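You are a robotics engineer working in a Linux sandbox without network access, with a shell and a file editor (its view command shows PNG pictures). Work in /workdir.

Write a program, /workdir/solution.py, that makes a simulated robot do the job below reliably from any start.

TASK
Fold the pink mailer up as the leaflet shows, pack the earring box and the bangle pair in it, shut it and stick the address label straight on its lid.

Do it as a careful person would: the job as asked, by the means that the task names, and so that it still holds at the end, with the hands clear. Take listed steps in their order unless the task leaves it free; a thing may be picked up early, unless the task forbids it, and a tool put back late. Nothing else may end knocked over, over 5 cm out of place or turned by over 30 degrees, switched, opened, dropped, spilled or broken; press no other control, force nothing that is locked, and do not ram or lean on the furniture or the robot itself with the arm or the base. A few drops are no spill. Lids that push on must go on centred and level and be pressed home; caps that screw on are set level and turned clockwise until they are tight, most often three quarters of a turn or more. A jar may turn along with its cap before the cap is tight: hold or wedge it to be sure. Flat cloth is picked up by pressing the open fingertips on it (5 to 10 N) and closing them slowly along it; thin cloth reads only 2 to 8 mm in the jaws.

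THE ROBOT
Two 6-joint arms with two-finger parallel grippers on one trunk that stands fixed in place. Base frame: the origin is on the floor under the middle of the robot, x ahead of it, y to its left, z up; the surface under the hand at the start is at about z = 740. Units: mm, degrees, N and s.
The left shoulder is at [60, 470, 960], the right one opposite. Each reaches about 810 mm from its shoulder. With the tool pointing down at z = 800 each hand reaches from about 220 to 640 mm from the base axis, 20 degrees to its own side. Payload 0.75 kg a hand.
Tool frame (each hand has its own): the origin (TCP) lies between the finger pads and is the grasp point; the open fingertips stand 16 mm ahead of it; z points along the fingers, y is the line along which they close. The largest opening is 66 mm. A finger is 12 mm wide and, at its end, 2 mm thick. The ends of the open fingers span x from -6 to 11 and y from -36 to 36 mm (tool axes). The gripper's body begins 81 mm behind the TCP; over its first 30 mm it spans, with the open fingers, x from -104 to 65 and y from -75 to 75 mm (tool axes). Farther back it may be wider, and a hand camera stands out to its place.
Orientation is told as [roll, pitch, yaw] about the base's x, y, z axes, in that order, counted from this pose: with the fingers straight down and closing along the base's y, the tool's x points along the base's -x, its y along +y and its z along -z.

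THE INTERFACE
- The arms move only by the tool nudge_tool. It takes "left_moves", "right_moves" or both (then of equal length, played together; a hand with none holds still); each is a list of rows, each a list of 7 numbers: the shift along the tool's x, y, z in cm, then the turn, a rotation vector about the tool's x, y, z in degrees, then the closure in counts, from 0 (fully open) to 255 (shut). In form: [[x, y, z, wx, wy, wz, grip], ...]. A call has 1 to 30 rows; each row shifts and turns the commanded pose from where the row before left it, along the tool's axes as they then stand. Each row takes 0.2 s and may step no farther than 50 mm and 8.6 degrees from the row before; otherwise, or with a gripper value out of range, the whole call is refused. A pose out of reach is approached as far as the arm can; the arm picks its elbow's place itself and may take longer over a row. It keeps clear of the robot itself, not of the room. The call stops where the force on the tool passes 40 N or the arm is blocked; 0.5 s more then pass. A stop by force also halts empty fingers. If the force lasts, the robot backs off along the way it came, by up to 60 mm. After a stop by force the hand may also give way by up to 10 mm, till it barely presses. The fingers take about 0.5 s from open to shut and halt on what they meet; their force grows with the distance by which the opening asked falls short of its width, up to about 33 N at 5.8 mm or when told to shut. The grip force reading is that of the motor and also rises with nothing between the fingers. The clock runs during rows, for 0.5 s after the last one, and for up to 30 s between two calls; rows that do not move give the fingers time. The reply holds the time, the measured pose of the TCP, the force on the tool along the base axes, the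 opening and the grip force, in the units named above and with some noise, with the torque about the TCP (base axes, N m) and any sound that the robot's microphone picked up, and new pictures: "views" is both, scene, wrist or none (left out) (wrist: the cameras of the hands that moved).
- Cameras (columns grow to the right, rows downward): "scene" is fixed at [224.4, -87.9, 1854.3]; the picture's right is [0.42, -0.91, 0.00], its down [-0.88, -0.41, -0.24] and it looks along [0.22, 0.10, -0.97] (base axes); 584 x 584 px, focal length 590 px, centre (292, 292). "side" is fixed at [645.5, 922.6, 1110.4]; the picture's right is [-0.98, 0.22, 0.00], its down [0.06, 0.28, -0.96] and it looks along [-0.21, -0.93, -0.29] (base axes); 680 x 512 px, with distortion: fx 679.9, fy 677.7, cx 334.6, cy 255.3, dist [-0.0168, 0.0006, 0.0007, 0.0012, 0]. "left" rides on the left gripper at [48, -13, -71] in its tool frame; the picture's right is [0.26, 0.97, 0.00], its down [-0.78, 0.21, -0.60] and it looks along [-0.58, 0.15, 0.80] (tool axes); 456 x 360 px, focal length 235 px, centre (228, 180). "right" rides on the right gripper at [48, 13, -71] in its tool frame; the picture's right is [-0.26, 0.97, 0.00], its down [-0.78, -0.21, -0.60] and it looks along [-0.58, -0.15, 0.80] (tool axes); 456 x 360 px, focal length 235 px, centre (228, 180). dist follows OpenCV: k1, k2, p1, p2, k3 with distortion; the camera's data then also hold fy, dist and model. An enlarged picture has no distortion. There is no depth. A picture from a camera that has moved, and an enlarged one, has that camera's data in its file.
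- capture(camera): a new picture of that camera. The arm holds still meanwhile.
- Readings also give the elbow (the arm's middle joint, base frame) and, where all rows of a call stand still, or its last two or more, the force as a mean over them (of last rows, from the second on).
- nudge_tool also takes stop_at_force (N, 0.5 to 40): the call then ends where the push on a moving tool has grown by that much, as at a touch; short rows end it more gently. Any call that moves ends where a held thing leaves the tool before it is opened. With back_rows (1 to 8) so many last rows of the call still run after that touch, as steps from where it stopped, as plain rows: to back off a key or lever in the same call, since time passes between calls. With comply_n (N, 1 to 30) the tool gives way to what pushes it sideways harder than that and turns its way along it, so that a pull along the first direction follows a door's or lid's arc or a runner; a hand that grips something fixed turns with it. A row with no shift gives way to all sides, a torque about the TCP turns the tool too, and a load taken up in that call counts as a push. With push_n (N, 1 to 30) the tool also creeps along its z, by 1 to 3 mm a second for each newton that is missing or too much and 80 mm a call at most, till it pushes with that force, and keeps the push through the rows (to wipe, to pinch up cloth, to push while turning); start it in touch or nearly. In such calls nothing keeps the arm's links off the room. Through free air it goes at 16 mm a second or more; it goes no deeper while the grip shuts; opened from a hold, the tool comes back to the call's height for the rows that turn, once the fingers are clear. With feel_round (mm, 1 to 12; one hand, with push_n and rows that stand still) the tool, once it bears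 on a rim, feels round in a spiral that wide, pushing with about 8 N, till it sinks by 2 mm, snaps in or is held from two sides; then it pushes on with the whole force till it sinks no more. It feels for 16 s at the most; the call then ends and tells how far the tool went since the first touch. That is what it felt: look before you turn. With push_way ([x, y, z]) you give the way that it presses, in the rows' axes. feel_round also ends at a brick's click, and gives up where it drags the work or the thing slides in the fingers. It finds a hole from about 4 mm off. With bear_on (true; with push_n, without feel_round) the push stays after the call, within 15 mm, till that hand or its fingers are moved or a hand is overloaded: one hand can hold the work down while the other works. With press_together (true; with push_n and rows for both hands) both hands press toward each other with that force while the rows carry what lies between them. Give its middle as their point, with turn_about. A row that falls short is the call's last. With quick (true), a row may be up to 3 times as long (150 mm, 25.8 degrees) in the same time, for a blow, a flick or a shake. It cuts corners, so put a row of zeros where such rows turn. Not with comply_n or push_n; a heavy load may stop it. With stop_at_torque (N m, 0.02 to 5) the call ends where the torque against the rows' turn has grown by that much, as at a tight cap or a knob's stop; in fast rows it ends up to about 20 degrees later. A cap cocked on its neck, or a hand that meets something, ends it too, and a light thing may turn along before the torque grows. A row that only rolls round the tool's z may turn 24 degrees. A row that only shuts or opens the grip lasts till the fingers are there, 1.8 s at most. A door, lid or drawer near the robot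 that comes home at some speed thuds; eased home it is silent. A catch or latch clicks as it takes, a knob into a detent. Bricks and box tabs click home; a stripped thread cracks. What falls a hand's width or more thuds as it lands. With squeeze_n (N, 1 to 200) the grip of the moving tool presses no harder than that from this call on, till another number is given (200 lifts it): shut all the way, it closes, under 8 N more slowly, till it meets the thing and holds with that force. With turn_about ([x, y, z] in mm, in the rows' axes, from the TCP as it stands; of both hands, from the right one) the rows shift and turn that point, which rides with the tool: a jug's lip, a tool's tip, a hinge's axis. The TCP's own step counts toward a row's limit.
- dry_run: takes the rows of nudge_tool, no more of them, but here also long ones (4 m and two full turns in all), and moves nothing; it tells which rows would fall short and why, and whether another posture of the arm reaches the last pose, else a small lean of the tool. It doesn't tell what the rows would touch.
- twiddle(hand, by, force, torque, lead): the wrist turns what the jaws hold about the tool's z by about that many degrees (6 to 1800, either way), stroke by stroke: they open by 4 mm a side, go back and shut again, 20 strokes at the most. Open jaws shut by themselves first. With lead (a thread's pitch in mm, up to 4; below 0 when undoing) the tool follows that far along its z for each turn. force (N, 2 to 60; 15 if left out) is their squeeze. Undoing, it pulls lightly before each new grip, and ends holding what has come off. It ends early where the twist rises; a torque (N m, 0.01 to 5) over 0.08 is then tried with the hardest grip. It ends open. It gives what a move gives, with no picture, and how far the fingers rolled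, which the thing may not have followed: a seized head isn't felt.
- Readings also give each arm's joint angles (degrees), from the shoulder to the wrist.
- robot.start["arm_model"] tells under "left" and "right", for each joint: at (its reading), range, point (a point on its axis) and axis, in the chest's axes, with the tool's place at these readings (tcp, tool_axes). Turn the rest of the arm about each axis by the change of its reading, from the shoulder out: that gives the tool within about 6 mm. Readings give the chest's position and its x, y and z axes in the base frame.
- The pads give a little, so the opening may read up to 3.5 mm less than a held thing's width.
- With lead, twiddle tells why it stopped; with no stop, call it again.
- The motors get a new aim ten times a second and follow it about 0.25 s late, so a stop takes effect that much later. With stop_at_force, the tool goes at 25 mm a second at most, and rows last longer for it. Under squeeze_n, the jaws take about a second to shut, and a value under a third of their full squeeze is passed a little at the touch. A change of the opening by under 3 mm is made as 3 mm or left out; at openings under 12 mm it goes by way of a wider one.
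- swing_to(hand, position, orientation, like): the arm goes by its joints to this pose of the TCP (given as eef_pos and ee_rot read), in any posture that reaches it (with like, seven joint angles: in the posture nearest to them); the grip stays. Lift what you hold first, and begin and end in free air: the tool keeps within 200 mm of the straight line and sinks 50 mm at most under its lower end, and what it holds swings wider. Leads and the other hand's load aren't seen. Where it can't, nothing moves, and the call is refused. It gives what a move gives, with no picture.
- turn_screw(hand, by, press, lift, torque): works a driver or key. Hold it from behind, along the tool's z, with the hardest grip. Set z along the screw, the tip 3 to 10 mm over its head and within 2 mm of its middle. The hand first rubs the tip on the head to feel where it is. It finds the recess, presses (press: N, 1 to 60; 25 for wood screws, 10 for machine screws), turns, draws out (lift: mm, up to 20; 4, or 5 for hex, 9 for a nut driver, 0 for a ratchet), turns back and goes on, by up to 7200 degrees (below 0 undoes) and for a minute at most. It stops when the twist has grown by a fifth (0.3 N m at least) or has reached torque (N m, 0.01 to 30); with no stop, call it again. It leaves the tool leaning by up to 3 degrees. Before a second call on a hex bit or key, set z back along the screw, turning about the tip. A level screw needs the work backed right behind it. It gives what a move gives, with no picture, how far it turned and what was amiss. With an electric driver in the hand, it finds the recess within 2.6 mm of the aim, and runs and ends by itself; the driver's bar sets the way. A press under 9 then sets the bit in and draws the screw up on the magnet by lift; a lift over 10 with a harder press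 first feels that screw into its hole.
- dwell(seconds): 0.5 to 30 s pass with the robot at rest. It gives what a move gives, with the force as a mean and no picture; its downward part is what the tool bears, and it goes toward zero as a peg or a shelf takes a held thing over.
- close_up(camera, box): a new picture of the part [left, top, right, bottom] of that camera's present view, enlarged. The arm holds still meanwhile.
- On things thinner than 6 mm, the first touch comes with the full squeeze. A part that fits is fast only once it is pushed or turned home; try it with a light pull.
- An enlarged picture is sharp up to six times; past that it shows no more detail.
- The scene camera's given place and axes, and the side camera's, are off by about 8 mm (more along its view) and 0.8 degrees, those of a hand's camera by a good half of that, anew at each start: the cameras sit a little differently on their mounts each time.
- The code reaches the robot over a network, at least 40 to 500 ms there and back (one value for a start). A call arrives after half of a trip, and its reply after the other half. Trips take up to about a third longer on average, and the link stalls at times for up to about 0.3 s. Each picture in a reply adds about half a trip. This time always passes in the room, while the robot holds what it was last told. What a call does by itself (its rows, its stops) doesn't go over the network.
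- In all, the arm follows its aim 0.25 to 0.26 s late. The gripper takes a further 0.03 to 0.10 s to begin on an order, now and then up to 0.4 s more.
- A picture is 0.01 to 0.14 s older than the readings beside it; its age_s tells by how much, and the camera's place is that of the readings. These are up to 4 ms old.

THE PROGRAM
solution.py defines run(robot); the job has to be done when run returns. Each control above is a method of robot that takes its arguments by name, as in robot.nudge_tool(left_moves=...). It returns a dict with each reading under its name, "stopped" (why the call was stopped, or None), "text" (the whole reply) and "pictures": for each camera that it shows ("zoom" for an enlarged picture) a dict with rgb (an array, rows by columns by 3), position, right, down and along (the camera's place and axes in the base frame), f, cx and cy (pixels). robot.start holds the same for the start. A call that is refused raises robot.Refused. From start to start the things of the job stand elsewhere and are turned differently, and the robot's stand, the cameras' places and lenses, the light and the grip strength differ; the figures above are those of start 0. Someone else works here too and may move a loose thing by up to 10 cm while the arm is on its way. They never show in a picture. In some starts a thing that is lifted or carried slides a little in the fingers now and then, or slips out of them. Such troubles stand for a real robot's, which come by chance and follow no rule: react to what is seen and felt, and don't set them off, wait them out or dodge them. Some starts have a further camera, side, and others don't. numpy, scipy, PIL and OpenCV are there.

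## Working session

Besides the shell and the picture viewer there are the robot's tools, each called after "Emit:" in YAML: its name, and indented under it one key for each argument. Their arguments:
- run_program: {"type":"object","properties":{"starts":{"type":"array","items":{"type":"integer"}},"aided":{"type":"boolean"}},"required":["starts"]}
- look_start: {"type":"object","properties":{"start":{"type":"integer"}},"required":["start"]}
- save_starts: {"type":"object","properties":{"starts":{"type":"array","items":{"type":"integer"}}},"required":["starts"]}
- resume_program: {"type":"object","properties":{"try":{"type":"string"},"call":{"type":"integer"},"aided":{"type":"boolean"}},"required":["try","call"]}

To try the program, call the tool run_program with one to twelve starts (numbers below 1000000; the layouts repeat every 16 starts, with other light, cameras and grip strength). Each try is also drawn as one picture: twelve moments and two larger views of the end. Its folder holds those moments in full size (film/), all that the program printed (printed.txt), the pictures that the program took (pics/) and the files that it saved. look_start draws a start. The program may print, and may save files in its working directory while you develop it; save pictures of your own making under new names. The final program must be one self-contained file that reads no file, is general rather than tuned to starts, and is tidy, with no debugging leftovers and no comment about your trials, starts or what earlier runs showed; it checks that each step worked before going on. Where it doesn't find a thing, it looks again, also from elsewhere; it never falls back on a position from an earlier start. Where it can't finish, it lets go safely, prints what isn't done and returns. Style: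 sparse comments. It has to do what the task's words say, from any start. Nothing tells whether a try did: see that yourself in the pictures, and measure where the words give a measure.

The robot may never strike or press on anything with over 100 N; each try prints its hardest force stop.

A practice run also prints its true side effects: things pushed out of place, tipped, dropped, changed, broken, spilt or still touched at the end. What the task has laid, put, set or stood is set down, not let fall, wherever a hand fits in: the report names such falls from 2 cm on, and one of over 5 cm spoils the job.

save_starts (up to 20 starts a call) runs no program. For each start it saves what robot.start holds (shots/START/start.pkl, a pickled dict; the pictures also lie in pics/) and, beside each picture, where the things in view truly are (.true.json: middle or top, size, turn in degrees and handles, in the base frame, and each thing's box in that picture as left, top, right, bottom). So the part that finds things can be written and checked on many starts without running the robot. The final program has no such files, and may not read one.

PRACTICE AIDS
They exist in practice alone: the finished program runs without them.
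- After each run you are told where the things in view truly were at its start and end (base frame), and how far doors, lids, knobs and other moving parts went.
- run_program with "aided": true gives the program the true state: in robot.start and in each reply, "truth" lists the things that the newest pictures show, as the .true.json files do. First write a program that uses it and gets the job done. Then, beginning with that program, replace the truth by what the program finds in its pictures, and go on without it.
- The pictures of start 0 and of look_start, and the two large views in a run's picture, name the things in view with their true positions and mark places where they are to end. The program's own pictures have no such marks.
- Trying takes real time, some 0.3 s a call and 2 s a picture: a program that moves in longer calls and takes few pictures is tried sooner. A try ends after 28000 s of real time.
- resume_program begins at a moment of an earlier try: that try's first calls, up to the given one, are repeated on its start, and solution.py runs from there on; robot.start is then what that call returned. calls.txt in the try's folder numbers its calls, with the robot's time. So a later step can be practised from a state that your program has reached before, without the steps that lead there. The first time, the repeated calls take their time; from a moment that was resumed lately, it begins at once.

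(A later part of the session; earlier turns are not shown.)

Emit:
run_program:
  starts: [300,301,302,303,304,305,306,307,308,309,310,311]

```text
start 300: the program ran to its end; ended at 1093 s after 438 calls; force stops 0; side effects: none; picture: runs/069_start300/film.png
truly, at the start (base frame, mm): pink mailer middle [327.0, -100.0, 741.0], turned -82.0 degrees; earring box middle [389.0, 270.0, 760.0], turned 100.0 degrees; pink mailer inside top [331.0, -100.0, 743.0], turned -82.0 degrees; bangle pair middle [494.0, 279.0, 761.0], turned 94.0 degrees; address label middle [332.0, -434.0, 815.0], turned -100.0 degrees; pink mailer right outer wall middle [343.0, -214.0, 741.0], turned to -0.0 degrees (shut 90.0, open 0.0); pink mailer right wall top middle [348.0, -249.0, 741.0], turned to -0.0 degrees (shut 90.0, open 0.0); pink mailer right back ear middle [422.0, -190.0, 741.0], turned to 0.0 degrees (shut 90.0, open 0.0); pink mailer right inner wall middle [353.0, -282.0, 741.0], turned to -0.0 degrees (shut 90.0, open 0.0); pink mailer right front ear middle [261.0, -214.0, 741.0], turned to -0.0 degrees (shut 90.0, open 0.0); pink mailer back wall middle [409.0, -88.0, 741.0], turned to -0.0 degrees (shut 90.0, open 0.0); pink mailer right lid wing middle [503.0, -170.0, 741.0], turned to 0.0 degrees (shut 90.0, open 0.0); pink mailer front wall middle [245.0, -112.0, 741.0], turned to 0.0 degrees (shut 90.0, open 0.0); pink mailer lid middle [489.0, -76.0, 741.0], turned to -0.0 degrees (shut 90.0, open 0.0); label feeder middle [379.0, -442.0, 777.0], turned -100.0 degrees; pink mailer left inner wall middle [300.0, 82.0, 741.0], turned to -0.0 degrees (shut 90.0, open 0.0)
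truly, at the end (base frame, mm): pink mailer middle [367.0, 26.0, 741.0], turned -89.0 degrees; earring box middle [381.0, -11.0, 752.0], turned 98.0 degrees; pink mailer inside top [371.0, 26.0, 743.0], turned -89.0 degrees; bangle pair middle [374.0, 58.0, 753.0], turned 109.0 degrees; address label middle [372.0, 0.0, 804.0], turned -89.0 degrees; order board middle [445.0, 274.0, 745.0], turned 95.0 degrees; pink mailer left wall top middle [366.0, 106.0, 805.0], turned to 81.6 degrees (shut 90.0, open 0.0); pink mailer left front ear middle [337.0, 106.0, 772.0], turned to 89.5 degrees (shut 90.0, open 0.0); pink mailer left outer wall middle [366.0, 110.0, 773.0], turned to 89.6 degrees (shut 90.0, open 0.0); pink mailer left inner wall middle [366.0, 103.0, 775.0], turned to 97.6 degrees (shut 90.0, open 0.0); pink mailer left lid wing middle [368.0, 97.0, 779.0], turned to 93.6 degrees (shut 90.0, open 0.0); pink mailer left back ear middle [394.0, 107.0, 771.0], turned to 89.5 degrees (shut 90.0, open 0.0); pink mailer right wall top middle [369.0, -54.0, 805.0], turned to 83.3 degrees (shut 90.0, open 0.0); pink mailer lid middle [368.0, 26.0, 802.0], turned to 91.5 degrees (shut 90.0, open 0.0); pink mailer front wall middle [316.0, 25.0, 773.0], turned to 89.3 degrees (shut 90.0, open 0.0); pink mailer tuck flap middle [319.0, 25.0, 772.0], turned to 88.1 degrees (shut 90.0, open 0.0)
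truly, parts that move: pink mailer right outer wall turns from 90 (shut) to 0 (open) degrees: -0 at the start, -4.7 to 90 on the way, 89.6 at the end; pink mailer right wall top turns from 90 (shut) to 0 (open) degrees: -0 at the start, -0.5 to 98.8 on the way, 83.3 at the end; pink mailer right back ear turns from 90 (shut) to 0 (open) degrees: 0 at the start, -29.3 to 158.8 on the way, 89.5 at the end; pink mailer right inner wall turns from 90 (shut) to 0 (open) degrees: -0 at the start, -0 to 100.2 on the way, 96 at the end; pink mailer right front ear turns from 90 (shut) to 0 (open) degrees: -0 at the start, -33.6 to 156.9 on the way, 89.5 at the end; pink mailer back wall turns from 90 (shut) to 0 (open) degrees: -0 at the start, -0 to 146.5 on the way, 91.1 at the end; pink mailer right lid wing turns from 90 (shut) to 0 (open) degrees: 0 at the start, 0 to 172 on the way, 93.9 at the end; pink mailer front wall turns from 90 (shut) to 0 (open) degrees: 0 at the start, 0 to 147.5 on the way, 89.3 at the end
The mailer is folded, packed, shut and labelled.

start 301: the program ran to its end; ended at 1047 s after 462 calls; force stops 0; side effects: none; picture: runs/069_start301/film.png
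truly, at the start (base frame, mm): pink mailer middle [260.0, -5.0, 741.0], turned -116.0 degrees; earring box middle [439.0, 345.0, 760.0], turned -127.0 degrees; pink mailer inside top [264.0, -7.0, 743.0], turned -116.0 degrees; bangle pair middle [363.0, 417.0, 761.0], turned -133.0 degrees; address label middle [345.0, -315.0, 815.0], turned -96.0 degrees; pink mailer back wall middle [334.0, -42.0, 741.0], turned to -0.0 degrees (shut 90.0, open 0.0); pink mailer lid middle [407.0, -78.0, 741.0], turned to -0.0 degrees (shut 90.0, open 0.0); pink mailer right back ear middle [287.0, -133.0, 741.0], turned to 0.0 degrees (shut 90.0, open 0.0); pink mailer right lid wing middle [365.0, -163.0, 741.0], turned to 0.0 degrees (shut 90.0, open 0.0); pink mailer left back ear middle [379.0, 50.0, 741.0], turned to 0.0 degrees (shut 90.0, open 0.0); pink mailer left lid wing middle [449.0, 7.0, 741.0], turned to 0.0 degrees (shut 90.0, open 0.0); pink mailer right outer wall middle [209.0, -108.0, 741.0], turned to -0.0 degrees (shut 90.0, open 0.0); pink mailer tuck flap middle [477.0, -113.0, 741.0], turned to -0.0 degrees (shut 90.0, open 0.0); pink mailer right wall top middle [193.0, -139.0, 741.0], turned to -0.0 degrees (shut 90.0, open 0.0); pink mailer left inner wall middle [342.0, 159.0, 741.0], turned to -0.0 degrees (shut 90.0, open 0.0); pink mailer left outer wall middle [311.0, 98.0, 741.0], turned to -0.0 degrees (shut 90.0, open 0.0)
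truly, at the end (base frame, mm): pink mailer middle [360.0, 104.0, 741.0], turned -90.0 degrees; earring box middle [369.0, 67.0, 752.0], turned -174.0 degrees; pink mailer inside top [364.0, 104.0, 743.0], turned -90.0 degrees; bangle pair middle [363.0, 138.0, 753.0], turned -150.0 degrees; address label middle [362.0, 77.0, 804.0], turned -89.0 degrees; order board middle [399.0, 383.0, 745.0], turned -133.0 degrees; pink mailer left wall top middle [359.0, 184.0, 805.0], turned to 81.2 degrees (shut 90.0, open 0.0); pink mailer left outer wall middle [359.0, 187.0, 773.0], turned to 89.6 degrees (shut 90.0, open 0.0); pink mailer left front ear middle [330.0, 184.0, 772.0], turned to 89.5 degrees (shut 90.0, open 0.0); pink mailer left inner wall middle [359.0, 180.0, 775.0], turned to 98.0 degrees (shut 90.0, open 0.0); pink mailer left lid wing middle [361.0, 175.0, 779.0], turned to 92.7 degrees (shut 90.0, open 0.0); pink mailer left back ear middle [387.0, 184.0, 771.0], turned to 89.5 degrees (shut 90.0, open 0.0); pink mailer lid middle [360.0, 104.0, 802.0], turned to 91.5 degrees (shut 90.0, open 0.0); pink mailer front wall middle [308.0, 103.0, 773.0], turned to 89.2 degrees (shut 90.0, open 0.0); pink mailer tuck flap middle [311.0, 103.0, 772.0], turned to 88.1 degrees (shut 90.0, open 0.0); pink mailer right wall top middle [360.0, 23.0, 805.0], turned to 85.1 degrees (shut 90.0, open 0.0)
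truly, parts that move: pink mailer back wall turns from 90 (shut) to 0 (open) degrees: -0 at the start, -0 to 146.2 on the way, 91.2 at the end; pink mailer lid turns from 90 (shut) to 0 (open) degrees: -0 at the start, -1.4 to 91.5 on the way, 91.5 at the end; pink mailer right back ear turns from 90 (shut) to 0 (open) degrees: 0 at the start, -23 to 152.3 on the way, 89.5 at the end; pink mailer right lid wing turns from 90 (shut) to 0 (open) degrees: 0 at the start, 0 to 171 on the way, 92 at the end; pink mailer left back ear turns from 90 (shut) to 0 (open) degrees: 0 at the start, -41.3 to 154.2 on the way, 89.5 at the end; pink mailer left lid wing turns from 90 (shut) to 0 (open) degrees: 0 at the start, -9.2 to 164.2 on the way, 92.7 at the end; pink mailer right outer wall turns from 90 (shut) to 0 (open) degrees: -0 at the start, -7 to 89.8 on the way, 89.6 at the end; pink mailer tuck flap turns from 90 (shut) to 0 (open) degrees: -0 at the start, -0.2 to 120.6 on the way, 88.1 at the end
The mailer is folded, packed, shut and labelled.

start 302: the program ran to its end; ended at 1053 s after 472 calls; force stops 0; side effects: none; picture: runs/069_start302/film.png
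truly, at the start (base frame, mm): pink mailer middle [236.0, -1.0, 741.0], turned -97.0 degrees; earring box middle [434.0, 373.0, 760.0], turned -133.0 degrees; pink mailer inside top [240.0, -1.0, 743.0], turned -97.0 degrees; bangle pair middle [365.0, 452.0, 761.0], turned -139.0 degrees; address label middle [398.0, -256.0, 815.0], turned -89.0 degrees; pink mailer back wall middle [319.0, -11.0, 741.0], turned to -0.0 degrees (shut 90.0, open 0.0); pink mailer lid middle [400.0, -21.0, 741.0], turned to -0.0 degrees (shut 90.0, open 0.0); pink mailer left back ear middle [330.0, 91.0, 741.0], turned to 0.0 degrees (shut 90.0, open 0.0); pink mailer left lid wing middle [411.0, 73.0, 741.0], turned to 0.0 degrees (shut 90.0, open 0.0); pink mailer right lid wing middle [388.0, -115.0, 741.0], turned to 0.0 degrees (shut 90.0, open 0.0); pink mailer right back ear middle [305.0, -113.0, 741.0], turned to 0.0 degrees (shut 90.0, open 0.0); pink mailer tuck flap middle [477.0, -31.0, 741.0], turned to -0.0 degrees (shut 90.0, open 0.0); order board middle [398.0, 414.0, 745.0], turned -139.0 degrees; pink mailer left outer wall middle [251.0, 113.0, 741.0], turned to -0.0 degrees (shut 90.0, open 0.0); pink mailer right outer wall middle [222.0, -115.0, 741.0], turned to -0.0 degrees (shut 90.0, open 0.0); pink mailer left wall top middle [255.0, 148.0, 741.0], turned to -0.0 degrees (shut 90.0, open 0.0)
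truly, at the end (base frame, mm): pink mailer middle [355.0, 162.0, 741.0], turned -90.0 degrees; earring box middle [358.0, 120.0, 752.0], turned -178.0 degrees; pink mailer inside top [359.0, 162.0, 743.0], turned -90.0 degrees; bangle pair middle [362.0, 192.0, 753.0], turned -173.0 degrees; address label middle [355.0, 141.0, 804.0], turned -89.0 degrees; order board middle [399.0, 414.0, 745.0], turned -139.0 degrees; pink mailer left wall top middle [355.0, 242.0, 805.0], turned to 82.9 degrees (shut 90.0, open 0.0); pink mailer left outer wall middle [355.0, 245.0, 773.0], turned to 89.6 degrees (shut 90.0, open 0.0); pink mailer left front ear middle [326.0, 242.0, 772.0], turned to 89.4 degrees (shut 90.0, open 0.0); pink mailer left inner wall middle [355.0, 238.0, 775.0], turned to 96.4 degrees (shut 90.0, open 0.0); pink mailer left back ear middle [383.0, 242.0, 771.0], turned to 89.5 degrees (shut 90.0, open 0.0); pink mailer left lid wing middle [356.0, 233.0, 779.0], turned to 92.8 degrees (shut 90.0, open 0.0); pink mailer right wall top middle [355.0, 82.0, 805.0], turned to 83.4 degrees (shut 90.0, open 0.0); pink mailer lid middle [355.0, 162.0, 802.0], turned to 91.5 degrees (shut 90.0, open 0.0); label feeder middle [446.0, -256.0, 777.0], turned -89.0 degrees; pink mailer front wall middle [303.0, 162.0, 773.0], turned to 89.3 degrees (shut 90.0, open 0.0)
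truly, parts that move: pink mailer back wall turns from 90 (shut) to 0 (open) degrees: -0 at the start, -0 to 145.6 on the way, 91.1 at the end; pink mailer lid turns from 90 (shut) to 0 (open) degrees: -0 at the start, -6.4 to 91.5 on the way, 91.5 at the end; pink mailer left back ear turns from 90 (shut) to 0 (open) degrees: 0 at the start, -42.4 to 152.2 on the way, 89.5 at the end; pink mailer left lid wing turns from 90 (shut) to 0 (open) degrees: 0 at the start, -9.7 to 172 on the way, 92.8 at the end; pink mailer right lid wing turns from 90 (shut) to 0 (open) degrees: 0 at the start, -3.9 to 170.6 on the way, 92 at the end; pink mailer right back ear turns from 90 (shut) to 0 (open) degrees: 0 at the start, -21.5 to 153.9 on the way, 89.5 at the end; pink mailer tuck flap turns from 90 (shut) to 0 (open) degrees: -0 at the start, -1.4 to 121.2 on the way, 88.1 at the end; pink mailer left outer wall turns from 90 (shut) to 0 (open) degrees: -0 at the start, -0.1 to 90.2 on the way, 89.6 at the end
The mailer is folded, packed, shut and labelled.

start 303: the program ran to its end; ended at 692 s after 312 calls; force stops 0; side effects: none; picture: runs/069_start303/film.png
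truly, at the start (base frame, mm): pink mailer middle [382.0, -136.0, 741.0], turned -109.0 degrees; earring box middle [479.0, 177.0, 760.0], turned -115.0 degrees; pink mailer inside top [386.0, -137.0, 743.0], turned -109.0 degrees; bangle pair middle [388.0, 230.0, 761.0], turned -121.0 degrees; address label middle [429.0, -462.0, 815.0], turned -115.0 degrees; pink mailer right outer wall middle [345.0, -245.0, 741.0], turned to -0.0 degrees (shut 90.0, open 0.0); pink mailer right wall top middle [334.0, -278.0, 741.0], turned to -0.0 degrees (shut 90.0, open 0.0); pink mailer right back ear middle [427.0, -259.0, 741.0], turned to 0.0 degrees (shut 90.0, open 0.0); pink mailer right front ear middle [272.0, -207.0, 741.0], turned to -0.0 degrees (shut 90.0, open 0.0); pink mailer right inner wall middle [323.0, -310.0, 741.0], turned to -0.0 degrees (shut 90.0, open 0.0); pink mailer back wall middle [461.0, -162.0, 741.0], turned to -0.0 degrees (shut 90.0, open 0.0); pink mailer front wall middle [304.0, -109.0, 741.0], turned to 0.0 degrees (shut 90.0, open 0.0); pink mailer right lid wing middle [507.0, -278.0, 741.0], turned to 0.0 degrees (shut 90.0, open 0.0); pink mailer lid middle [538.0, -188.0, 741.0], turned to -0.0 degrees (shut 90.0, open 0.0); pink mailer left front ear middle [338.0, -12.0, 741.0], turned to -0.0 degrees (shut 90.0, open 0.0); pink mailer left inner wall middle [441.0, 39.0, 741.0], turned to -0.0 degrees (shut 90.0, open 0.0)
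truly, at the end (base frame, mm): pink mailer middle [376.0, 4.0, 742.0], turned -86.0 degrees; earring box middle [479.0, 177.0, 760.0], turned -115.0 degrees; pink mailer inside top [380.0, 4.0, 743.0], turned -86.0 degrees; bangle pair middle [388.0, 230.0, 761.0], turned -121.0 degrees; address label middle [429.0, -462.0, 815.0], turned -115.0 degrees; label feeder middle [473.0, -482.0, 777.0], turned -115.0 degrees; pink mailer right inner wall middle [389.0, -178.0, 752.0], turned to 19.2 degrees (shut 90.0, open 0.0); pink mailer left lid wing middle [421.0, 102.0, 854.0], turned to 1.1 degrees (shut 90.0, open 0.0); order board middle [431.0, 205.0, 745.0], turned -121.0 degrees; pink mailer right lid wing middle [433.0, -88.0, 854.0], turned to 2.7 degrees (shut 90.0, open 0.0); pink mailer right wall top middle [386.0, -146.0, 742.0], turned to -0.0 degrees (shut 90.0, open 0.0); pink mailer right outer wall middle [384.0, -111.0, 742.0], turned to -0.2 degrees (shut 90.0, open 0.0); pink mailer left wall top middle [370.0, 84.0, 805.0], turned to 84.4 degrees (shut 90.0, open 0.0); pink mailer right front ear middle [353.0, -77.0, 772.0], turned to 92.2 degrees (shut 90.0, open 0.0); pink mailer right back ear middle [410.0, -73.0, 772.0], turned to 92.2 degrees (shut 90.0, open 0.0); pink mailer left back ear middle [399.0, 86.0, 772.0], turned to 89.5 degrees (shut 90.0, open 0.0)
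truly, parts that move: pink mailer right outer wall turns from 90 (shut) to 0 (open) degrees: -0 at the start, -22.6 to 5.5 on the way, -0.2 at the end; pink mailer right wall top turns from 90 (shut) to 0 (open) degrees: -0 at the start, -0.6 to 15 on the way, -0 at the end; pink mailer right back ear turns from 90 (shut) to 0 (open) degrees: 0 at the start, -30.1 to 159.5 on the way, 92.2 at the end; pink mailer right front ear turns from 90 (shut) to 0 (open) degrees: -0 at the start, -19.9 to 159.1 on the way, 92.2 at the end; pink mailer right inner wall turns from 90 (shut) to 0 (open) degrees: -0 at the start, -0.5 to 25.8 on the way, 19.2 at the end; pink mailer back wall turns from 90 (shut) to 0 (open) degrees: -0 at the start, -0.1 to 146.7 on the way, 89.6 at the end; pink mailer front wall turns from 90 (shut) to 0 (open) degrees: 0 at the start, 0 to 145.4 on the way, 90.3 at the end; pink mailer right lid wing turns from 90 (shut) to 0 (open) degrees: 0 at the start, 0 to 2.7 on the way, 2.7 at the end
Stopped, because the side flap's top was missed. Not done: lock the right side wall; pack the earring box; pack the bangle pair; fold the lid's right wing; fold its tuck flap and left wing; shut the lid; lay the label on the lid; press the label down.

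start 304: the program ran to its end; ended at 1065 s after 482 calls; force stops 0; side effects: none; picture: runs/069_start304/film.png
truly, at the start (base frame, mm): pink mailer middle [354.0, 76.0, 741.0], turned -108.0 degrees; earring box middle [540.0, 393.0, 760.0], turned 6.0 degrees; pink mailer inside top [357.0, 74.0, 743.0], turned -108.0 degrees; bangle pair middle [540.0, 288.0, 761.0], turned 0.0 degrees; address label middle [378.0, -346.0, 815.0], turned -68.0 degrees; pink mailer left inner wall middle [411.0, 250.0, 741.0], turned to -0.0 degrees (shut 90.0, open 0.0); pink mailer left wall top middle [400.0, 218.0, 741.0], turned to -0.0 degrees (shut 90.0, open 0.0); order board middle [540.0, 338.0, 745.0], turned 0.0 degrees; pink mailer left outer wall middle [389.0, 185.0, 741.0], turned to -0.0 degrees (shut 90.0, open 0.0); pink mailer right outer wall middle [318.0, -34.0, 741.0], turned to -0.0 degrees (shut 90.0, open 0.0); pink mailer right wall top middle [307.0, -67.0, 741.0], turned to -0.0 degrees (shut 90.0, open 0.0); pink mailer right back ear middle [399.0, -47.0, 741.0], turned to 0.0 degrees (shut 90.0, open 0.0); pink mailer right inner wall middle [296.0, -99.0, 741.0], turned to -0.0 degrees (shut 90.0, open 0.0); pink mailer left front ear middle [308.0, 198.0, 741.0], turned to -0.0 degrees (shut 90.0, open 0.0); pink mailer left back ear middle [463.0, 148.0, 741.0], turned to 0.0 degrees (shut 90.0, open 0.0); pink mailer right front ear middle [244.0, 4.0, 741.0], turned to -0.0 degrees (shut 90.0, open 0.0)
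truly, at the end (base frame, mm): pink mailer middle [362.0, 108.0, 741.0], turned -90.0 degrees; earring box middle [374.0, 70.0, 752.0], turned -84.0 degrees; pink mailer inside top [366.0, 109.0, 743.0], turned -90.0 degrees; bangle pair middle [369.0, 140.0, 753.0], turned -59.0 degrees; address label middle [367.0, 86.0, 804.0], turned -92.0 degrees; order board middle [539.0, 338.0, 745.0], turned 0.0 degrees; pink mailer left wall top middle [362.0, 189.0, 805.0], turned to 82.0 degrees (shut 90.0, open 0.0); pink mailer left outer wall middle [362.0, 192.0, 773.0], turned to 89.6 degrees (shut 90.0, open 0.0); pink mailer left front ear middle [333.0, 189.0, 772.0], turned to 89.5 degrees (shut 90.0, open 0.0); pink mailer left inner wall middle [362.0, 185.0, 775.0], turned to 97.3 degrees (shut 90.0, open 0.0); pink mailer left lid wing middle [364.0, 179.0, 779.0], turned to 93.4 degrees (shut 90.0, open 0.0); pink mailer left back ear middle [391.0, 189.0, 771.0], turned to 89.5 degrees (shut 90.0, open 0.0); pink mailer lid middle [363.0, 108.0, 802.0], turned to 91.5 degrees (shut 90.0, open 0.0); pink mailer front wall middle [311.0, 108.0, 773.0], turned to 89.3 degrees (shut 90.0, open 0.0); pink mailer tuck flap middle [314.0, 108.0, 772.0], turned to 88.1 degrees (shut 90.0, open 0.0); pink mailer right wall top middle [363.0, 28.0, 805.0], turned to 84.1 degrees (shut 90.0, open 0.0)
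truly, parts that move: pink mailer left inner wall turns from 90 (shut) to 0 (open) degrees: -0 at the start, -0 to 107.6 on the way, 97.3 at the end; pink mailer left wall top turns from 90 (shut) to 0 (open) degrees: -0 at the start, -0 to 97.6 on the way, 82 at the end; pink mailer left outer wall turns from 90 (shut) to 0 (open) degrees: -0 at the start, -0.1 to 89.9 on the way, 89.6 at the end; pink mailer right outer wall turns from 90 (shut) to 0 (open) degrees: -0 at the start, -6.7 to 90.4 on the way, 89.6 at the end; pink mailer right wall top turns from 90 (shut) to 0 (open) degrees: -0 at the start, -0.5 to 99.5 on the way, 84.1 at the end; pink mailer right back ear turns from 90 (shut) to 0 (open) degrees: 0 at the start, -28.6 to 158.5 on the way, 89.5 at the end; pink mailer right inner wall turns from 90 (shut) to 0 (open) degrees: -0 at the start, -0 to 104.1 on the way, 95.2 at the end; pink mailer left front ear turns from 90 (shut) to 0 (open) degrees: -0 at the start, -43.3 to 155.5 on the way, 89.5 at the end
The mailer is folded, packed, shut and labelled.

start 305: the program ran to its end; ended at 1082 s after 439 calls; force stops 0; side effects: none; picture: runs/069_start305/film.png
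truly, at the start (base frame, mm): pink mailer middle [290.0, 32.0, 741.0], turned -78.0 degrees; earring box middle [358.0, 451.0, 760.0], turned -30.0 degrees; pink mailer inside top [294.0, 33.0, 743.0], turned -78.0 degrees; bangle pair middle [297.0, 365.0, 761.0], turned -36.0 degrees; address label middle [396.0, -325.0, 815.0], turned -67.0 degrees; pink mailer front wall middle [209.0, 14.0, 741.0], turned to 0.0 degrees (shut 90.0, open 0.0); pink mailer right outer wall middle [315.0, -81.0, 741.0], turned to -0.0 degrees (shut 90.0, open 0.0); order board middle [326.0, 406.0, 745.0], turned -36.0 degrees; pink mailer right front ear middle [232.0, -86.0, 741.0], turned to -0.0 degrees (shut 90.0, open 0.0); pink mailer back wall middle [371.0, 50.0, 741.0], turned to -0.0 degrees (shut 90.0, open 0.0); pink mailer right wall top middle [322.0, -115.0, 741.0], turned to -0.0 degrees (shut 90.0, open 0.0); pink mailer right back ear middle [392.0, -51.0, 741.0], turned to 0.0 degrees (shut 90.0, open 0.0); pink mailer right inner wall middle [330.0, -148.0, 741.0], turned to -0.0 degrees (shut 90.0, open 0.0); pink mailer left outer wall middle [265.0, 144.0, 741.0], turned to -0.0 degrees (shut 90.0, open 0.0); pink mailer left front ear middle [188.0, 114.0, 741.0], turned to -0.0 degrees (shut 90.0, open 0.0); pink mailer left back ear middle [348.0, 149.0, 741.0], turned to 0.0 degrees (shut 90.0, open 0.0)
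truly, at the end (base frame, mm): pink mailer middle [359.0, 137.0, 741.0], turned -90.0 degrees; earring box middle [370.0, 100.0, 752.0], turned -87.0 degrees; pink mailer inside top [363.0, 137.0, 743.0], turned -90.0 degrees; bangle pair middle [368.0, 170.0, 753.0], turned -92.0 degrees; address label middle [360.0, 115.0, 804.0], turned -92.0 degrees; order board middle [327.0, 406.0, 745.0], turned -36.0 degrees; pink mailer left wall top middle [358.0, 217.0, 805.0], turned to 83.0 degrees (shut 90.0, open 0.0); pink mailer left outer wall middle [358.0, 221.0, 773.0], turned to 89.6 degrees (shut 90.0, open 0.0); pink mailer left front ear middle [329.0, 217.0, 772.0], turned to 89.5 degrees (shut 90.0, open 0.0); pink mailer left inner wall middle [358.0, 214.0, 775.0], turned to 96.3 degrees (shut 90.0, open 0.0); pink mailer left back ear middle [387.0, 217.0, 771.0], turned to 89.5 degrees (shut 90.0, open 0.0); pink mailer left lid wing middle [360.0, 208.0, 779.0], turned to 92.2 degrees (shut 90.0, open 0.0); pink mailer right wall top middle [359.0, 57.0, 805.0], turned to 82.3 degrees (shut 90.0, open 0.0); pink mailer lid middle [359.0, 137.0, 802.0], turned to 91.5 degrees (shut 90.0, open 0.0); pink mailer front wall middle [307.0, 137.0, 773.0], turned to 89.3 degrees (shut 90.0, open 0.0); pink mailer tuck flap middle [310.0, 137.0, 772.0], turned to 88.1 degrees (shut 90.0, open 0.0)
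truly, parts that move: pink mailer front wall turns from 90 (shut) to 0 (open) degrees: 0 at the start, 0 to 149.2 on the way, 89.3 at the end; pink mailer right outer wall turns from 90 (shut) to 0 (open) degrees: -0 at the start, -14.6 to 90.1 on the way, 89.6 at the end; pink mailer right front ear turns from 90 (shut) to 0 (open) degrees: -0 at the start, -40.1 to 160.8 on the way, 89.7 at the end; pink mailer back wall turns from 90 (shut) to 0 (open) degrees: -0 at the start, -0 to 146.8 on the way, 91.1 at the end; pink mailer right wall top turns from 90 (shut) to 0 (open) degrees: -0 at the start, -0.7 to 98.2 on the way, 82.3 at the end; pink mailer right back ear turns from 90 (shut) to 0 (open) degrees: 0 at the start, -24.6 to 161.3 on the way, 89.5 at the end; pink mailer right inner wall turns from 90 (shut) to 0 (open) degrees: -0 at the start, -0 to 103 on the way, 97 at the end; pink mailer left outer wall turns from 90 (shut) to 0 (open) degrees: -0 at the start, -0 to 89.9 on the way, 89.6 at the end
The mailer is folded, packed, shut and labelled.

start 306: the program ran to its end; ended at 1038 s after 458 calls; force stops 0; side effects: none; picture: runs/069_start306/film.png
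truly, at the start (base frame, mm): pink mailer middle [357.0, 43.0, 741.0], turned -62.0 degrees; earring box middle [422.0, 333.0, 760.0], turned 138.0 degrees; pink mailer inside top [361.0, 45.0, 743.0], turned -62.0 degrees; bangle pair middle [500.0, 403.0, 761.0], turned 132.0 degrees; address label middle [389.0, -361.0, 815.0], turned -53.0 degrees; order board middle [463.0, 369.0, 745.0], turned 132.0 degrees; pink mailer right front ear middle [334.0, -86.0, 741.0], turned to -0.0 degrees (shut 90.0, open 0.0); pink mailer right outer wall middle [412.0, -58.0, 741.0], turned to -0.0 degrees (shut 90.0, open 0.0); pink mailer right wall top middle [428.0, -89.0, 741.0], turned to -0.0 degrees (shut 90.0, open 0.0); pink mailer front wall middle [285.0, 4.0, 741.0], turned to 0.0 degrees (shut 90.0, open 0.0); pink mailer right inner wall middle [444.0, -119.0, 741.0], turned to -0.0 degrees (shut 90.0, open 0.0); pink mailer right back ear middle [478.0, -9.0, 741.0], turned to 0.0 degrees (shut 90.0, open 0.0); pink mailer left lid wing middle [458.0, 204.0, 741.0], turned to 0.0 degrees (shut 90.0, open 0.0); pink mailer back wall middle [431.0, 82.0, 741.0], turned to -0.0 degrees (shut 90.0, open 0.0); pink mailer left front ear middle [237.0, 95.0, 741.0], turned to -0.0 degrees (shut 90.0, open 0.0); pink mailer left back ear middle [381.0, 172.0, 741.0], turned to 0.0 degrees (shut 90.0, open 0.0)
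truly, at the end (base frame, mm): pink mailer middle [349.0, 113.0, 741.0], turned -88.0 degrees; earring box middle [357.0, 77.0, 752.0], turned 3.0 degrees; pink mailer inside top [353.0, 114.0, 743.0], turned -88.0 degrees; bangle pair middle [354.0, 148.0, 753.0], turned 90.0 degrees; address label middle [353.0, 88.0, 804.0], turned -87.0 degrees; order board middle [463.0, 369.0, 745.0], turned 132.0 degrees; pink mailer left wall top middle [346.0, 194.0, 805.0], turned to 84.4 degrees (shut 90.0, open 0.0); pink mailer left outer wall middle [345.0, 197.0, 773.0], turned to 89.6 degrees (shut 90.0, open 0.0); pink mailer left front ear middle [316.0, 192.0, 772.0], turned to 89.4 degrees (shut 90.0, open 0.0); pink mailer left inner wall middle [346.0, 190.0, 775.0], turned to 94.9 degrees (shut 90.0, open 0.0); pink mailer left back ear middle [374.0, 195.0, 771.0], turned to 89.5 degrees (shut 90.0, open 0.0); pink mailer left lid wing middle [347.0, 184.0, 779.0], turned to 93.2 degrees (shut 90.0, open 0.0); pink mailer right wall top middle [351.0, 33.0, 805.0], turned to 81.4 degrees (shut 90.0, open 0.0); pink mailer lid middle [349.0, 113.0, 802.0], turned to 91.5 degrees (shut 90.0, open 0.0); pink mailer front wall middle [297.0, 112.0, 773.0], turned to 89.3 degrees (shut 90.0, open 0.0); pink mailer tuck flap middle [300.0, 112.0, 772.0], turned to 88.1 degrees (shut 90.0, open 0.0)
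truly, parts that move: pink mailer right front ear turns from 90 (shut) to 0 (open) degrees: -0 at the start, -33.5 to 159.3 on the way, 89.7 at the end; pink mailer right outer wall turns from 90 (shut) to 0 (open) degrees: -0 at the start, -6.3 to 90.4 on the way, 89.6 at the end; pink mailer right wall top turns from 90 (shut) to 0 (open) degrees: -0 at the start, -1.5 to 98 on the way, 81.4 at the end; pink mailer front wall turns from 90 (shut) to 0 (open) degrees: 0 at the start, 0 to 147.5 on the way, 89.3 at the end; pink mailer right inner wall turns from 90 (shut) to 0 (open) degrees: -0 at the start, -0 to 110.7 on the way, 97.9 at the end; pink mailer right back ear turns from 90 (shut) to 0 (open) degrees: 0 at the start, -28.7 to 164.8 on the way, 89.8 at the end; pink mailer left lid wing turns from 90 (shut) to 0 (open) degrees: 0 at the start, -12.2 to 171 on the way, 93.2 at the end; pink mailer back wall turns from 90 (shut) to 0 (open) degrees: -0 at the start, -0 to 146.4 on the way, 91.1 at the end
The mailer is folded, packed, shut and labelled.

start 307: the program ran to its end; ended at 1156 s after 444 calls; force stops 0; side effects: none; picture: runs/069_start307/film.png
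truly, at the start (base frame, mm): pink mailer middle [362.0, 34.0, 741.0], turned -92.0 degrees; earring box middle [585.0, 383.0, 760.0], turned -49.0 degrees; pink mailer inside top [366.0, 34.0, 743.0], turned -92.0 degrees; bangle pair middle [499.0, 322.0, 761.0], turned -55.0 degrees; address label middle [447.0, -332.0, 815.0], turned -85.0 degrees; pink mailer right wall top middle [357.0, -116.0, 741.0], turned to -0.0 degrees (shut 90.0, open 0.0); pink mailer right outer wall middle [358.0, -81.0, 741.0], turned to -0.0 degrees (shut 90.0, open 0.0); pink mailer right inner wall middle [355.0, -150.0, 741.0], turned to -0.0 degrees (shut 90.0, open 0.0); pink mailer right front ear middle [277.0, -66.0, 741.0], turned to -0.0 degrees (shut 90.0, open 0.0); pink mailer right back ear middle [440.0, -72.0, 741.0], turned to 0.0 degrees (shut 90.0, open 0.0); pink mailer front wall middle [279.0, 37.0, 741.0], turned to 0.0 degrees (shut 90.0, open 0.0); pink mailer back wall middle [445.0, 31.0, 741.0], turned to -0.0 degrees (shut 90.0, open 0.0); pink mailer left inner wall middle [369.0, 217.0, 741.0], turned to -0.0 degrees (shut 90.0, open 0.0); pink mailer right lid wing middle [523.0, -67.0, 741.0], turned to 0.0 degrees (shut 90.0, open 0.0); pink mailer left wall top middle [367.0, 183.0, 741.0], turned to -0.0 degrees (shut 90.0, open 0.0); order board middle [540.0, 351.0, 745.0], turned -55.0 degrees
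truly, at the end (base frame, mm): pink mailer middle [371.0, 86.0, 741.0], turned -90.0 degrees; earring box middle [378.0, 45.0, 752.0], turned -88.0 degrees; pink mailer inside top [375.0, 86.0, 743.0], turned -90.0 degrees; bangle pair middle [378.0, 119.0, 753.0], turned -69.0 degrees; address label middle [375.0, 59.0, 804.0], turned -90.0 degrees; order board middle [540.0, 351.0, 745.0], turned -55.0 degrees; pink mailer left wall top middle [372.0, 167.0, 805.0], turned to 81.5 degrees (shut 90.0, open 0.0); pink mailer left front ear middle [342.0, 167.0, 772.0], turned to 89.5 degrees (shut 90.0, open 0.0); pink mailer left outer wall middle [372.0, 170.0, 773.0], turned to 89.6 degrees (shut 90.0, open 0.0); pink mailer left inner wall middle [372.0, 163.0, 775.0], turned to 97.7 degrees (shut 90.0, open 0.0); pink mailer left lid wing middle [373.0, 157.0, 779.0], turned to 93.7 degrees (shut 90.0, open 0.0); pink mailer left back ear middle [400.0, 166.0, 771.0], turned to 89.5 degrees (shut 90.0, open 0.0); pink mailer lid middle [371.0, 86.0, 802.0], turned to 91.5 degrees (shut 90.0, open 0.0); pink mailer front wall middle [319.0, 87.0, 773.0], turned to 89.3 degrees (shut 90.0, open 0.0); pink mailer tuck flap middle [322.0, 87.0, 772.0], turned to 88.1 degrees (shut 90.0, open 0.0); pink mailer right wall top middle [371.0, 6.0, 805.0], turned to 83.0 degrees (shut 90.0, open 0.0)
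truly, parts that move: pink mailer right wall top turns from 90 (shut) to 0 (open) degrees: -0 at the start, -0.4 to 99.8 on the way, 83 at the end; pink mailer right outer wall turns from 90 (shut) to 0 (open) degrees: -0 at the start, -7 to 90.5 on the way, 89.6 at the end; pink mailer right inner wall turns from 90 (shut) to 0 (open) degrees: -0 at the start, -0.5 to 98.7 on the way, 96.3 at the end; pink mailer right front ear turns from 90 (shut) to 0 (open) degrees: -0 at the start, -36 to 157 on the way, 89.4 at the end; pink mailer right back ear turns from 90 (shut) to 0 (open) degrees: 0 at the start, -30.6 to 160 on the way, 89.5 at the end; pink mailer front wall turns from 90 (shut) to 0 (open) degrees: 0 at the start, 0 to 148.2 on the way, 89.3 at the end; pink mailer back wall turns from 90 (shut) to 0 (open) degrees: -0 at the start, -0 to 146.8 on the way, 91.1 at the end; pink mailer left inner wall turns from 90 (shut) to 0 (open) degrees: -0 at the start, -0 to 109.2 on the way, 97.7 at the end
The mailer is folded, packed, shut and labelled.

start 308: the program ran to its end; ended at 1249 s after 461 calls; force stops 0; side effects: none; picture: runs/069_start308/film.png
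truly, at the start (base frame, mm): pink mailer middle [250.0, -43.0, 741.0], turned -66.0 degrees; earring box middle [342.0, 339.0, 760.0], turned 7.0 degrees; pink mailer inside top [254.0, -41.0, 743.0], turned -66.0 degrees; bangle pair middle [344.0, 234.0, 761.0], turned 1.0 degrees; address label middle [310.0, -379.0, 815.0], turned -73.0 degrees; pink mailer left lid wing middle [361.0, 111.0, 741.0], turned to 0.0 degrees (shut 90.0, open 0.0); pink mailer lid middle [400.0, 24.0, 741.0], turned to -0.0 degrees (shut 90.0, open 0.0); pink mailer tuck flap middle [471.0, 56.0, 741.0], turned to -0.0 degrees (shut 90.0, open 0.0); pink mailer left back ear middle [283.0, 84.0, 741.0], turned to 0.0 degrees (shut 90.0, open 0.0); order board middle [343.0, 284.0, 745.0], turned 1.0 degrees; pink mailer back wall middle [326.0, -9.0, 741.0], turned to -0.0 degrees (shut 90.0, open 0.0); pink mailer right wall top middle [312.0, -180.0, 741.0], turned to -0.0 degrees (shut 90.0, open 0.0); pink mailer right outer wall middle [297.0, -148.0, 741.0], turned to -0.0 degrees (shut 90.0, open 0.0); pink mailer right inner wall middle [326.0, -211.0, 741.0], turned to -0.0 degrees (shut 90.0, open 0.0); pink mailer left outer wall middle [203.0, 62.0, 741.0], turned to -0.0 degrees (shut 90.0, open 0.0); pink mailer left wall top middle [189.0, 94.0, 741.0], turned to -0.0 degrees (shut 90.0, open 0.0)
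truly, at the end (base frame, mm): pink mailer middle [357.0, 68.0, 741.0], turned -90.0 degrees; earring box middle [366.0, 32.0, 752.0], turned -84.0 degrees; pink mailer inside top [361.0, 68.0, 743.0], turned -90.0 degrees; bangle pair middle [362.0, 99.0, 753.0], turned -32.0 degrees; address label middle [360.0, 44.0, 804.0], turned -91.0 degrees; order board middle [345.0, 284.0, 745.0], turned 1.0 degrees; pink mailer left wall top middle [356.0, 148.0, 805.0], turned to 83.9 degrees (shut 90.0, open 0.0); pink mailer left front ear middle [327.0, 147.0, 772.0], turned to 89.4 degrees (shut 90.0, open 0.0); pink mailer left outer wall middle [356.0, 151.0, 773.0], turned to 89.6 degrees (shut 90.0, open 0.0); pink mailer left inner wall middle [356.0, 144.0, 775.0], turned to 95.5 degrees (shut 90.0, open 0.0); pink mailer left lid wing middle [358.0, 138.0, 779.0], turned to 94.2 degrees (shut 90.0, open 0.0); pink mailer left back ear middle [384.0, 148.0, 771.0], turned to 89.5 degrees (shut 90.0, open 0.0); pink mailer lid middle [357.0, 68.0, 802.0], turned to 91.5 degrees (shut 90.0, open 0.0); pink mailer front wall middle [305.0, 67.0, 773.0], turned to 89.2 degrees (shut 90.0, open 0.0); pink mailer tuck flap middle [308.0, 67.0, 772.0], turned to 88.1 degrees (shut 90.0, open 0.0); pink mailer right wall top middle [357.0, -13.0, 805.0], turned to 83.6 degrees (shut 90.0, open 0.0)
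truly, parts that move: pink mailer left lid wing turns from 90 (shut) to 0 (open) degrees: 0 at the start, -6.6 to 172 on the way, 94.2 at the end; pink mailer lid turns from 90 (shut) to 0 (open) degrees: -0 at the start, -0.6 to 91.5 on the way, 91.5 at the end; pink mailer tuck flap turns from 90 (shut) to 0 (open) degrees: -0 at the start, -0 to 117.8 on the way, 88.1 at the end; pink mailer left back ear turns from 90 (shut) to 0 (open) degrees: 0 at the start, -39.3 to 156.7 on the way, 89.5 at the end; pink mailer back wall turns from 90 (shut) to 0 (open) degrees: -0 at the start, -0 to 146.8 on the way, 91.2 at the end; pink mailer right wall top turns from 90 (shut) to 0 (open) degrees: -0 at the start, -0.6 to 98.7 on the way, 83.6 at the end; pink mailer right outer wall turns from 90 (shut) to 0 (open) degrees: -0 at the start, -10.3 to 90.4 on the way, 89.6 at the end; pink mailer right inner wall turns from 90 (shut) to 0 (open) degrees: -0 at the start, -0 to 109.4 on the way, 95.7 at the end
The mailer is folded, packed, shut and labelled.

start 309: the program ran to its end; ended at 1140 s after 460 calls; force stops 0; side effects: none; picture: runs/069_start309/film.png
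truly, at the start (base frame, mm): pink mailer middle [293.0, -3.0, 741.0], turned -112.0 degrees; earring box middle [311.0, 377.0, 760.0], turned 159.0 degrees; pink mailer inside top [297.0, -5.0, 743.0], turned -112.0 degrees; bangle pair middle [360.0, 470.0, 761.0], turned 153.0 degrees; address label middle [336.0, -276.0, 815.0], turned -105.0 degrees; pink mailer front wall middle [217.0, 28.0, 741.0], turned to 0.0 degrees (shut 90.0, open 0.0); pink mailer back wall middle [370.0, -35.0, 741.0], turned to -0.0 degrees (shut 90.0, open 0.0); pink mailer right outer wall middle [249.0, -110.0, 741.0], turned to -0.0 degrees (shut 90.0, open 0.0); pink mailer left outer wall middle [337.0, 103.0, 741.0], turned to -0.0 degrees (shut 90.0, open 0.0); pink mailer right front ear middle [179.0, -67.0, 741.0], turned to -0.0 degrees (shut 90.0, open 0.0); pink mailer left front ear middle [257.0, 122.0, 741.0], turned to -0.0 degrees (shut 90.0, open 0.0); pink mailer right back ear middle [330.0, -129.0, 741.0], turned to 0.0 degrees (shut 90.0, open 0.0); pink mailer left back ear middle [407.0, 60.0, 741.0], turned to 0.0 degrees (shut 90.0, open 0.0); pink mailer right wall top middle [236.0, -142.0, 741.0], turned to -0.0 degrees (shut 90.0, open 0.0); pink mailer left wall top middle [350.0, 135.0, 741.0], turned to -0.0 degrees (shut 90.0, open 0.0); order board middle [337.0, 426.0, 745.0], turned 153.0 degrees
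truly, at the end (base frame, mm): pink mailer middle [364.0, 142.0, 741.0], turned -91.0 degrees; earring box middle [372.0, 102.0, 752.0], turned 93.0 degrees; pink mailer inside top [368.0, 142.0, 743.0], turned -91.0 degrees; bangle pair middle [371.0, 171.0, 753.0], turned 122.0 degrees; address label middle [368.0, 114.0, 804.0], turned -91.0 degrees; order board middle [336.0, 427.0, 745.0], turned 152.0 degrees; pink mailer left wall top middle [366.0, 222.0, 805.0], turned to 83.7 degrees (shut 90.0, open 0.0); pink mailer left outer wall middle [366.0, 225.0, 773.0], turned to 89.6 degrees (shut 90.0, open 0.0); pink mailer left front ear middle [337.0, 222.0, 772.0], turned to 89.5 degrees (shut 90.0, open 0.0); pink mailer left inner wall middle [366.0, 218.0, 775.0], turned to 95.6 degrees (shut 90.0, open 0.0); pink mailer left back ear middle [394.0, 221.0, 771.0], turned to 89.5 degrees (shut 90.0, open 0.0); pink mailer left lid wing middle [367.0, 212.0, 779.0], turned to 94.1 degrees (shut 90.0, open 0.0); pink mailer right wall top middle [363.0, 61.0, 805.0], turned to 84.4 degrees (shut 90.0, open 0.0); pink mailer lid middle [365.0, 142.0, 802.0], turned to 91.5 degrees (shut 90.0, open 0.0); pink mailer right lid wing middle [364.0, 71.0, 779.0], turned to 93.8 degrees (shut 90.0, open 0.0); pink mailer right outer wall middle [363.0, 58.0, 773.0], turned to 89.6 degrees (shut 90.0, open 0.0)
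truly, parts that move: pink mailer front wall turns from 90 (shut) to 0 (open) degrees: 0 at the start, 0 to 148.7 on the way, 89.3 at the end; pink mailer back wall turns from 90 (shut) to 0 (open) degrees: -0 at the start, -0 to 146.7 on the way, 91.1 at the end; pink mailer right outer wall turns from 90 (shut) to 0 (open) degrees: -0 at the start, -8.4 to 90.4 on the way, 89.6 at the end; pink mailer left outer wall turns from 90 (shut) to 0 (open) degrees: -0 at the start, -0.1 to 90.4 on the way, 89.6 at the end; pink mailer right front ear turns from 90 (shut) to 0 (open) degrees: -0 at the start, -37.4 to 155.6 on the way, 89.4 at the end; pink mailer left front ear turns from 90 (shut) to 0 (open) degrees: -0 at the start, -42.6 to 163 on the way, 89.5 at the end; pink mailer right back ear turns from 90 (shut) to 0 (open) degrees: 0 at the start, -25 to 163.9 on the way, 89.5 at the end; pink mailer left back ear turns from 90 (shut) to 0 (open) degrees: 0 at the start, -40.7 to 156.7 on the way, 89.5 at the end
The mailer is folded, packed, shut and labelled.

start 310: the program ran to its end; ended at 1043 s after 458 calls; force stops 0; side effects: none; picture: runs/069_start310/film.png
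truly, at the start (base frame, mm): pink mailer middle [260.0, -39.0, 741.0], turned -106.0 degrees; earring box middle [307.0, 321.0, 760.0], turned 67.0 degrees; pink mailer inside top [264.0, -40.0, 743.0], turned -106.0 degrees; bangle pair middle [399.0, 270.0, 761.0], turned 61.0 degrees; address label middle [345.0, -370.0, 815.0], turned -74.0 degrees; pink mailer back wall middle [340.0, -61.0, 741.0], turned to -0.0 degrees (shut 90.0, open 0.0); pink mailer lid middle [418.0, -83.0, 741.0], turned to -0.0 degrees (shut 90.0, open 0.0); pink mailer right back ear middle [311.0, -159.0, 741.0], turned to 0.0 degrees (shut 90.0, open 0.0); pink mailer right lid wing middle [392.0, -174.0, 741.0], turned to 0.0 degrees (shut 90.0, open 0.0); pink mailer left back ear middle [366.0, 38.0, 741.0], turned to 0.0 degrees (shut 90.0, open 0.0); pink mailer right outer wall middle [229.0, -149.0, 741.0], turned to -0.0 degrees (shut 90.0, open 0.0); pink mailer left lid wing middle [444.0, 9.0, 741.0], turned to 0.0 degrees (shut 90.0, open 0.0); pink mailer right wall top middle [219.0, -183.0, 741.0], turned to -0.0 degrees (shut 90.0, open 0.0); pink mailer tuck flap middle [493.0, -104.0, 741.0], turned to -0.0 degrees (shut 90.0, open 0.0); pink mailer left outer wall middle [291.0, 72.0, 741.0], turned to -0.0 degrees (shut 90.0, open 0.0); pink mailer front wall middle [180.0, -16.0, 741.0], turned to 0.0 degrees (shut 90.0, open 0.0)
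truly, at the end (base frame, mm): pink mailer middle [360.0, 75.0, 741.0], turned -90.0 degrees; earring box middle [368.0, 38.0, 752.0], turned 6.0 degrees; pink mailer inside top [364.0, 75.0, 743.0], turned -90.0 degrees; bangle pair middle [366.0, 109.0, 753.0], turned 81.0 degrees; address label middle [362.0, 55.0, 804.0], turned -89.0 degrees; order board middle [355.0, 295.0, 745.0], turned 61.0 degrees; pink mailer left wall top middle [360.0, 155.0, 805.0], turned to 81.7 degrees (shut 90.0, open 0.0); pink mailer left outer wall middle [360.0, 158.0, 773.0], turned to 89.6 degrees (shut 90.0, open 0.0); pink mailer left front ear middle [330.0, 154.0, 772.0], turned to 89.5 degrees (shut 90.0, open 0.0); pink mailer left inner wall middle [360.0, 151.0, 775.0], turned to 97.5 degrees (shut 90.0, open 0.0); pink mailer left back ear middle [388.0, 155.0, 771.0], turned to 89.5 degrees (shut 90.0, open 0.0); pink mailer left lid wing middle [361.0, 145.0, 779.0], turned to 93.5 degrees (shut 90.0, open 0.0); pink mailer lid middle [361.0, 75.0, 802.0], turned to 91.5 degrees (shut 90.0, open 0.0); pink mailer right wall top middle [361.0, -6.0, 805.0], turned to 84.3 degrees (shut 90.0, open 0.0); pink mailer front wall middle [308.0, 74.0, 773.0], turned to 89.3 degrees (shut 90.0, open 0.0); pink mailer tuck flap middle [311.0, 74.0, 772.0], turned to 88.1 degrees (shut 90.0, open 0.0)
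truly, parts that move: pink mailer back wall turns from 90 (shut) to 0 (open) degrees: -0 at the start, -0.2 to 146 on the way, 91.1 at the end; pink mailer lid turns from 90 (shut) to 0 (open) degrees: -0 at the start, -1.3 to 91.5 on the way, 91.5 at the end; pink mailer right back ear turns from 90 (shut) to 0 (open) degrees: 0 at the start, -22.5 to 158.8 on the way, 89.5 at the end; pink mailer right lid wing turns from 90 (shut) to 0 (open) degrees: 0 at the start, 0 to 171.8 on the way, 92.5 at the end; pink mailer left back ear turns from 90 (shut) to 0 (open) degrees: 0 at the start, -40.8 to 156.9 on the way, 89.5 at the end; pink mailer right outer wall turns from 90 (shut) to 0 (open) degrees: -0 at the start, -5.3 to 90.3 on the way, 89.6 at the end; pink mailer left lid wing turns from 90 (shut) to 0 (open) degrees: 0 at the start, -10.1 to 172 on the way, 93.5 at the end; pink mailer right wall top turns from 90 (shut) to 0 (open) degrees: -0 at the start, -0.6 to 98.1 on the way, 84.3 at the end
The mailer is folded, packed, shut and labelled.

start 311: the program ran to its end; ended at 1050 s after 456 calls; force stops 0; side effects: none; picture: runs/069_start311/film.png
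truly, at the start (base frame, mm): pink mailer middle [265.0, -50.0, 741.0], turned -118.0 degrees; earring box middle [413.0, 357.0, 760.0], turned -4.0 degrees; pink mailer inside top [269.0, -52.0, 743.0], turned -118.0 degrees; bangle pair middle [395.0, 253.0, 761.0], turned -10.0 degrees; address label middle [379.0, -374.0, 815.0], turned -70.0 degrees; pink mailer right back ear middle [288.0, -179.0, 741.0], turned to 0.0 degrees (shut 90.0, open 0.0); pink mailer back wall middle [339.0, -90.0, 741.0], turned to -0.0 degrees (shut 90.0, open 0.0); pink mailer right lid wing middle [365.0, -212.0, 741.0], turned to 0.0 degrees (shut 90.0, open 0.0); pink mailer left front ear middle [243.0, 79.0, 741.0], turned to -0.0 degrees (shut 90.0, open 0.0); pink mailer lid middle [410.0, -128.0, 741.0], turned to -0.0 degrees (shut 90.0, open 0.0); pink mailer right outer wall middle [211.0, -151.0, 741.0], turned to -0.0 degrees (shut 90.0, open 0.0); pink mailer left wall top middle [337.0, 82.0, 741.0], turned to -0.0 degrees (shut 90.0, open 0.0); pink mailer left outer wall middle [320.0, 51.0, 741.0], turned to -0.0 degrees (shut 90.0, open 0.0); pink mailer left inner wall middle [353.0, 112.0, 741.0], turned to -0.0 degrees (shut 90.0, open 0.0); pink mailer right wall top middle [194.0, -182.0, 741.0], turned to -0.0 degrees (shut 90.0, open 0.0); pink mailer left back ear middle [386.0, 1.0, 741.0], turned to 0.0 degrees (shut 90.0, open 0.0)
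truly, at the end (base frame, mm): pink mailer middle [360.0, 78.0, 741.0], turned -90.0 degrees; earring box middle [367.0, 42.0, 752.0], turned 4.0 degrees; pink mailer inside top [364.0, 78.0, 743.0], turned -90.0 degrees; bangle pair middle [365.0, 110.0, 753.0], turned 6.0 degrees; address label middle [362.0, 54.0, 804.0], turned -92.0 degrees; order board middle [404.0, 301.0, 745.0], turned -10.0 degrees; pink mailer left wall top middle [359.0, 158.0, 805.0], turned to 85.5 degrees (shut 90.0, open 0.0); pink mailer left front ear middle [330.0, 158.0, 772.0], turned to 89.5 degrees (shut 90.0, open 0.0); pink mailer left outer wall middle [359.0, 161.0, 773.0], turned to 89.6 degrees (shut 90.0, open 0.0); pink mailer left inner wall middle [359.0, 154.0, 774.0], turned to 93.9 degrees (shut 90.0, open 0.0); pink mailer left lid wing middle [361.0, 149.0, 779.0], turned to 93.0 degrees (shut 90.0, open 0.0); pink mailer left back ear middle [387.0, 158.0, 771.0], turned to 89.5 degrees (shut 90.0, open 0.0); pink mailer right wall top middle [360.0, -2.0, 805.0], turned to 82.7 degrees (shut 90.0, open 0.0); pink mailer lid middle [360.0, 78.0, 802.0], turned to 91.5 degrees (shut 90.0, open 0.0); pink mailer front wall middle [308.0, 78.0, 773.0], turned to 89.3 degrees (shut 90.0, open 0.0); pink mailer tuck flap middle [311.0, 78.0, 772.0], turned to 88.1 degrees (shut 90.0, open 0.0)
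truly, parts that move: pink mailer right back ear turns from 90 (shut) to 0 (open) degrees: 0 at the start, -24.2 to 157.6 on the way, 89.5 at the end; pink mailer back wall turns from 90 (shut) to 0 (open) degrees: -0 at the start, -0.5 to 146.6 on the way, 91.1 at the end; pink mailer right lid wing turns from 90 (shut) to 0 (open) degrees: 0 at the start, 0 to 172 on the way, 93.2 at the end; pink mailer left front ear turns from 90 (shut) to 0 (open) degrees: -0 at the start, -43.6 to 163.5 on the way, 89.5 at the end; pink mailer lid turns from 90 (shut) to 0 (open) degrees: -0 at the start, -0.3 to 91.5 on the way, 91.5 at the end; pink mailer right outer wall turns from 90 (shut) to 0 (open) degrees: -0 at the start, -9.1 to 90.1 on the way, 89.6 at the end; pink mailer left wall top turns from 90 (shut) to 0 (open) degrees: -0 at the start, -0.4 to 99.1 on the way, 85.5 at the end; pink mailer left outer wall turns from 90 (shut) to 0 (open) degrees: -0 at the start, -0 to 90.3 on the way, 89.6 at the end
The mailer is folded, packed, shut and labelled.
```

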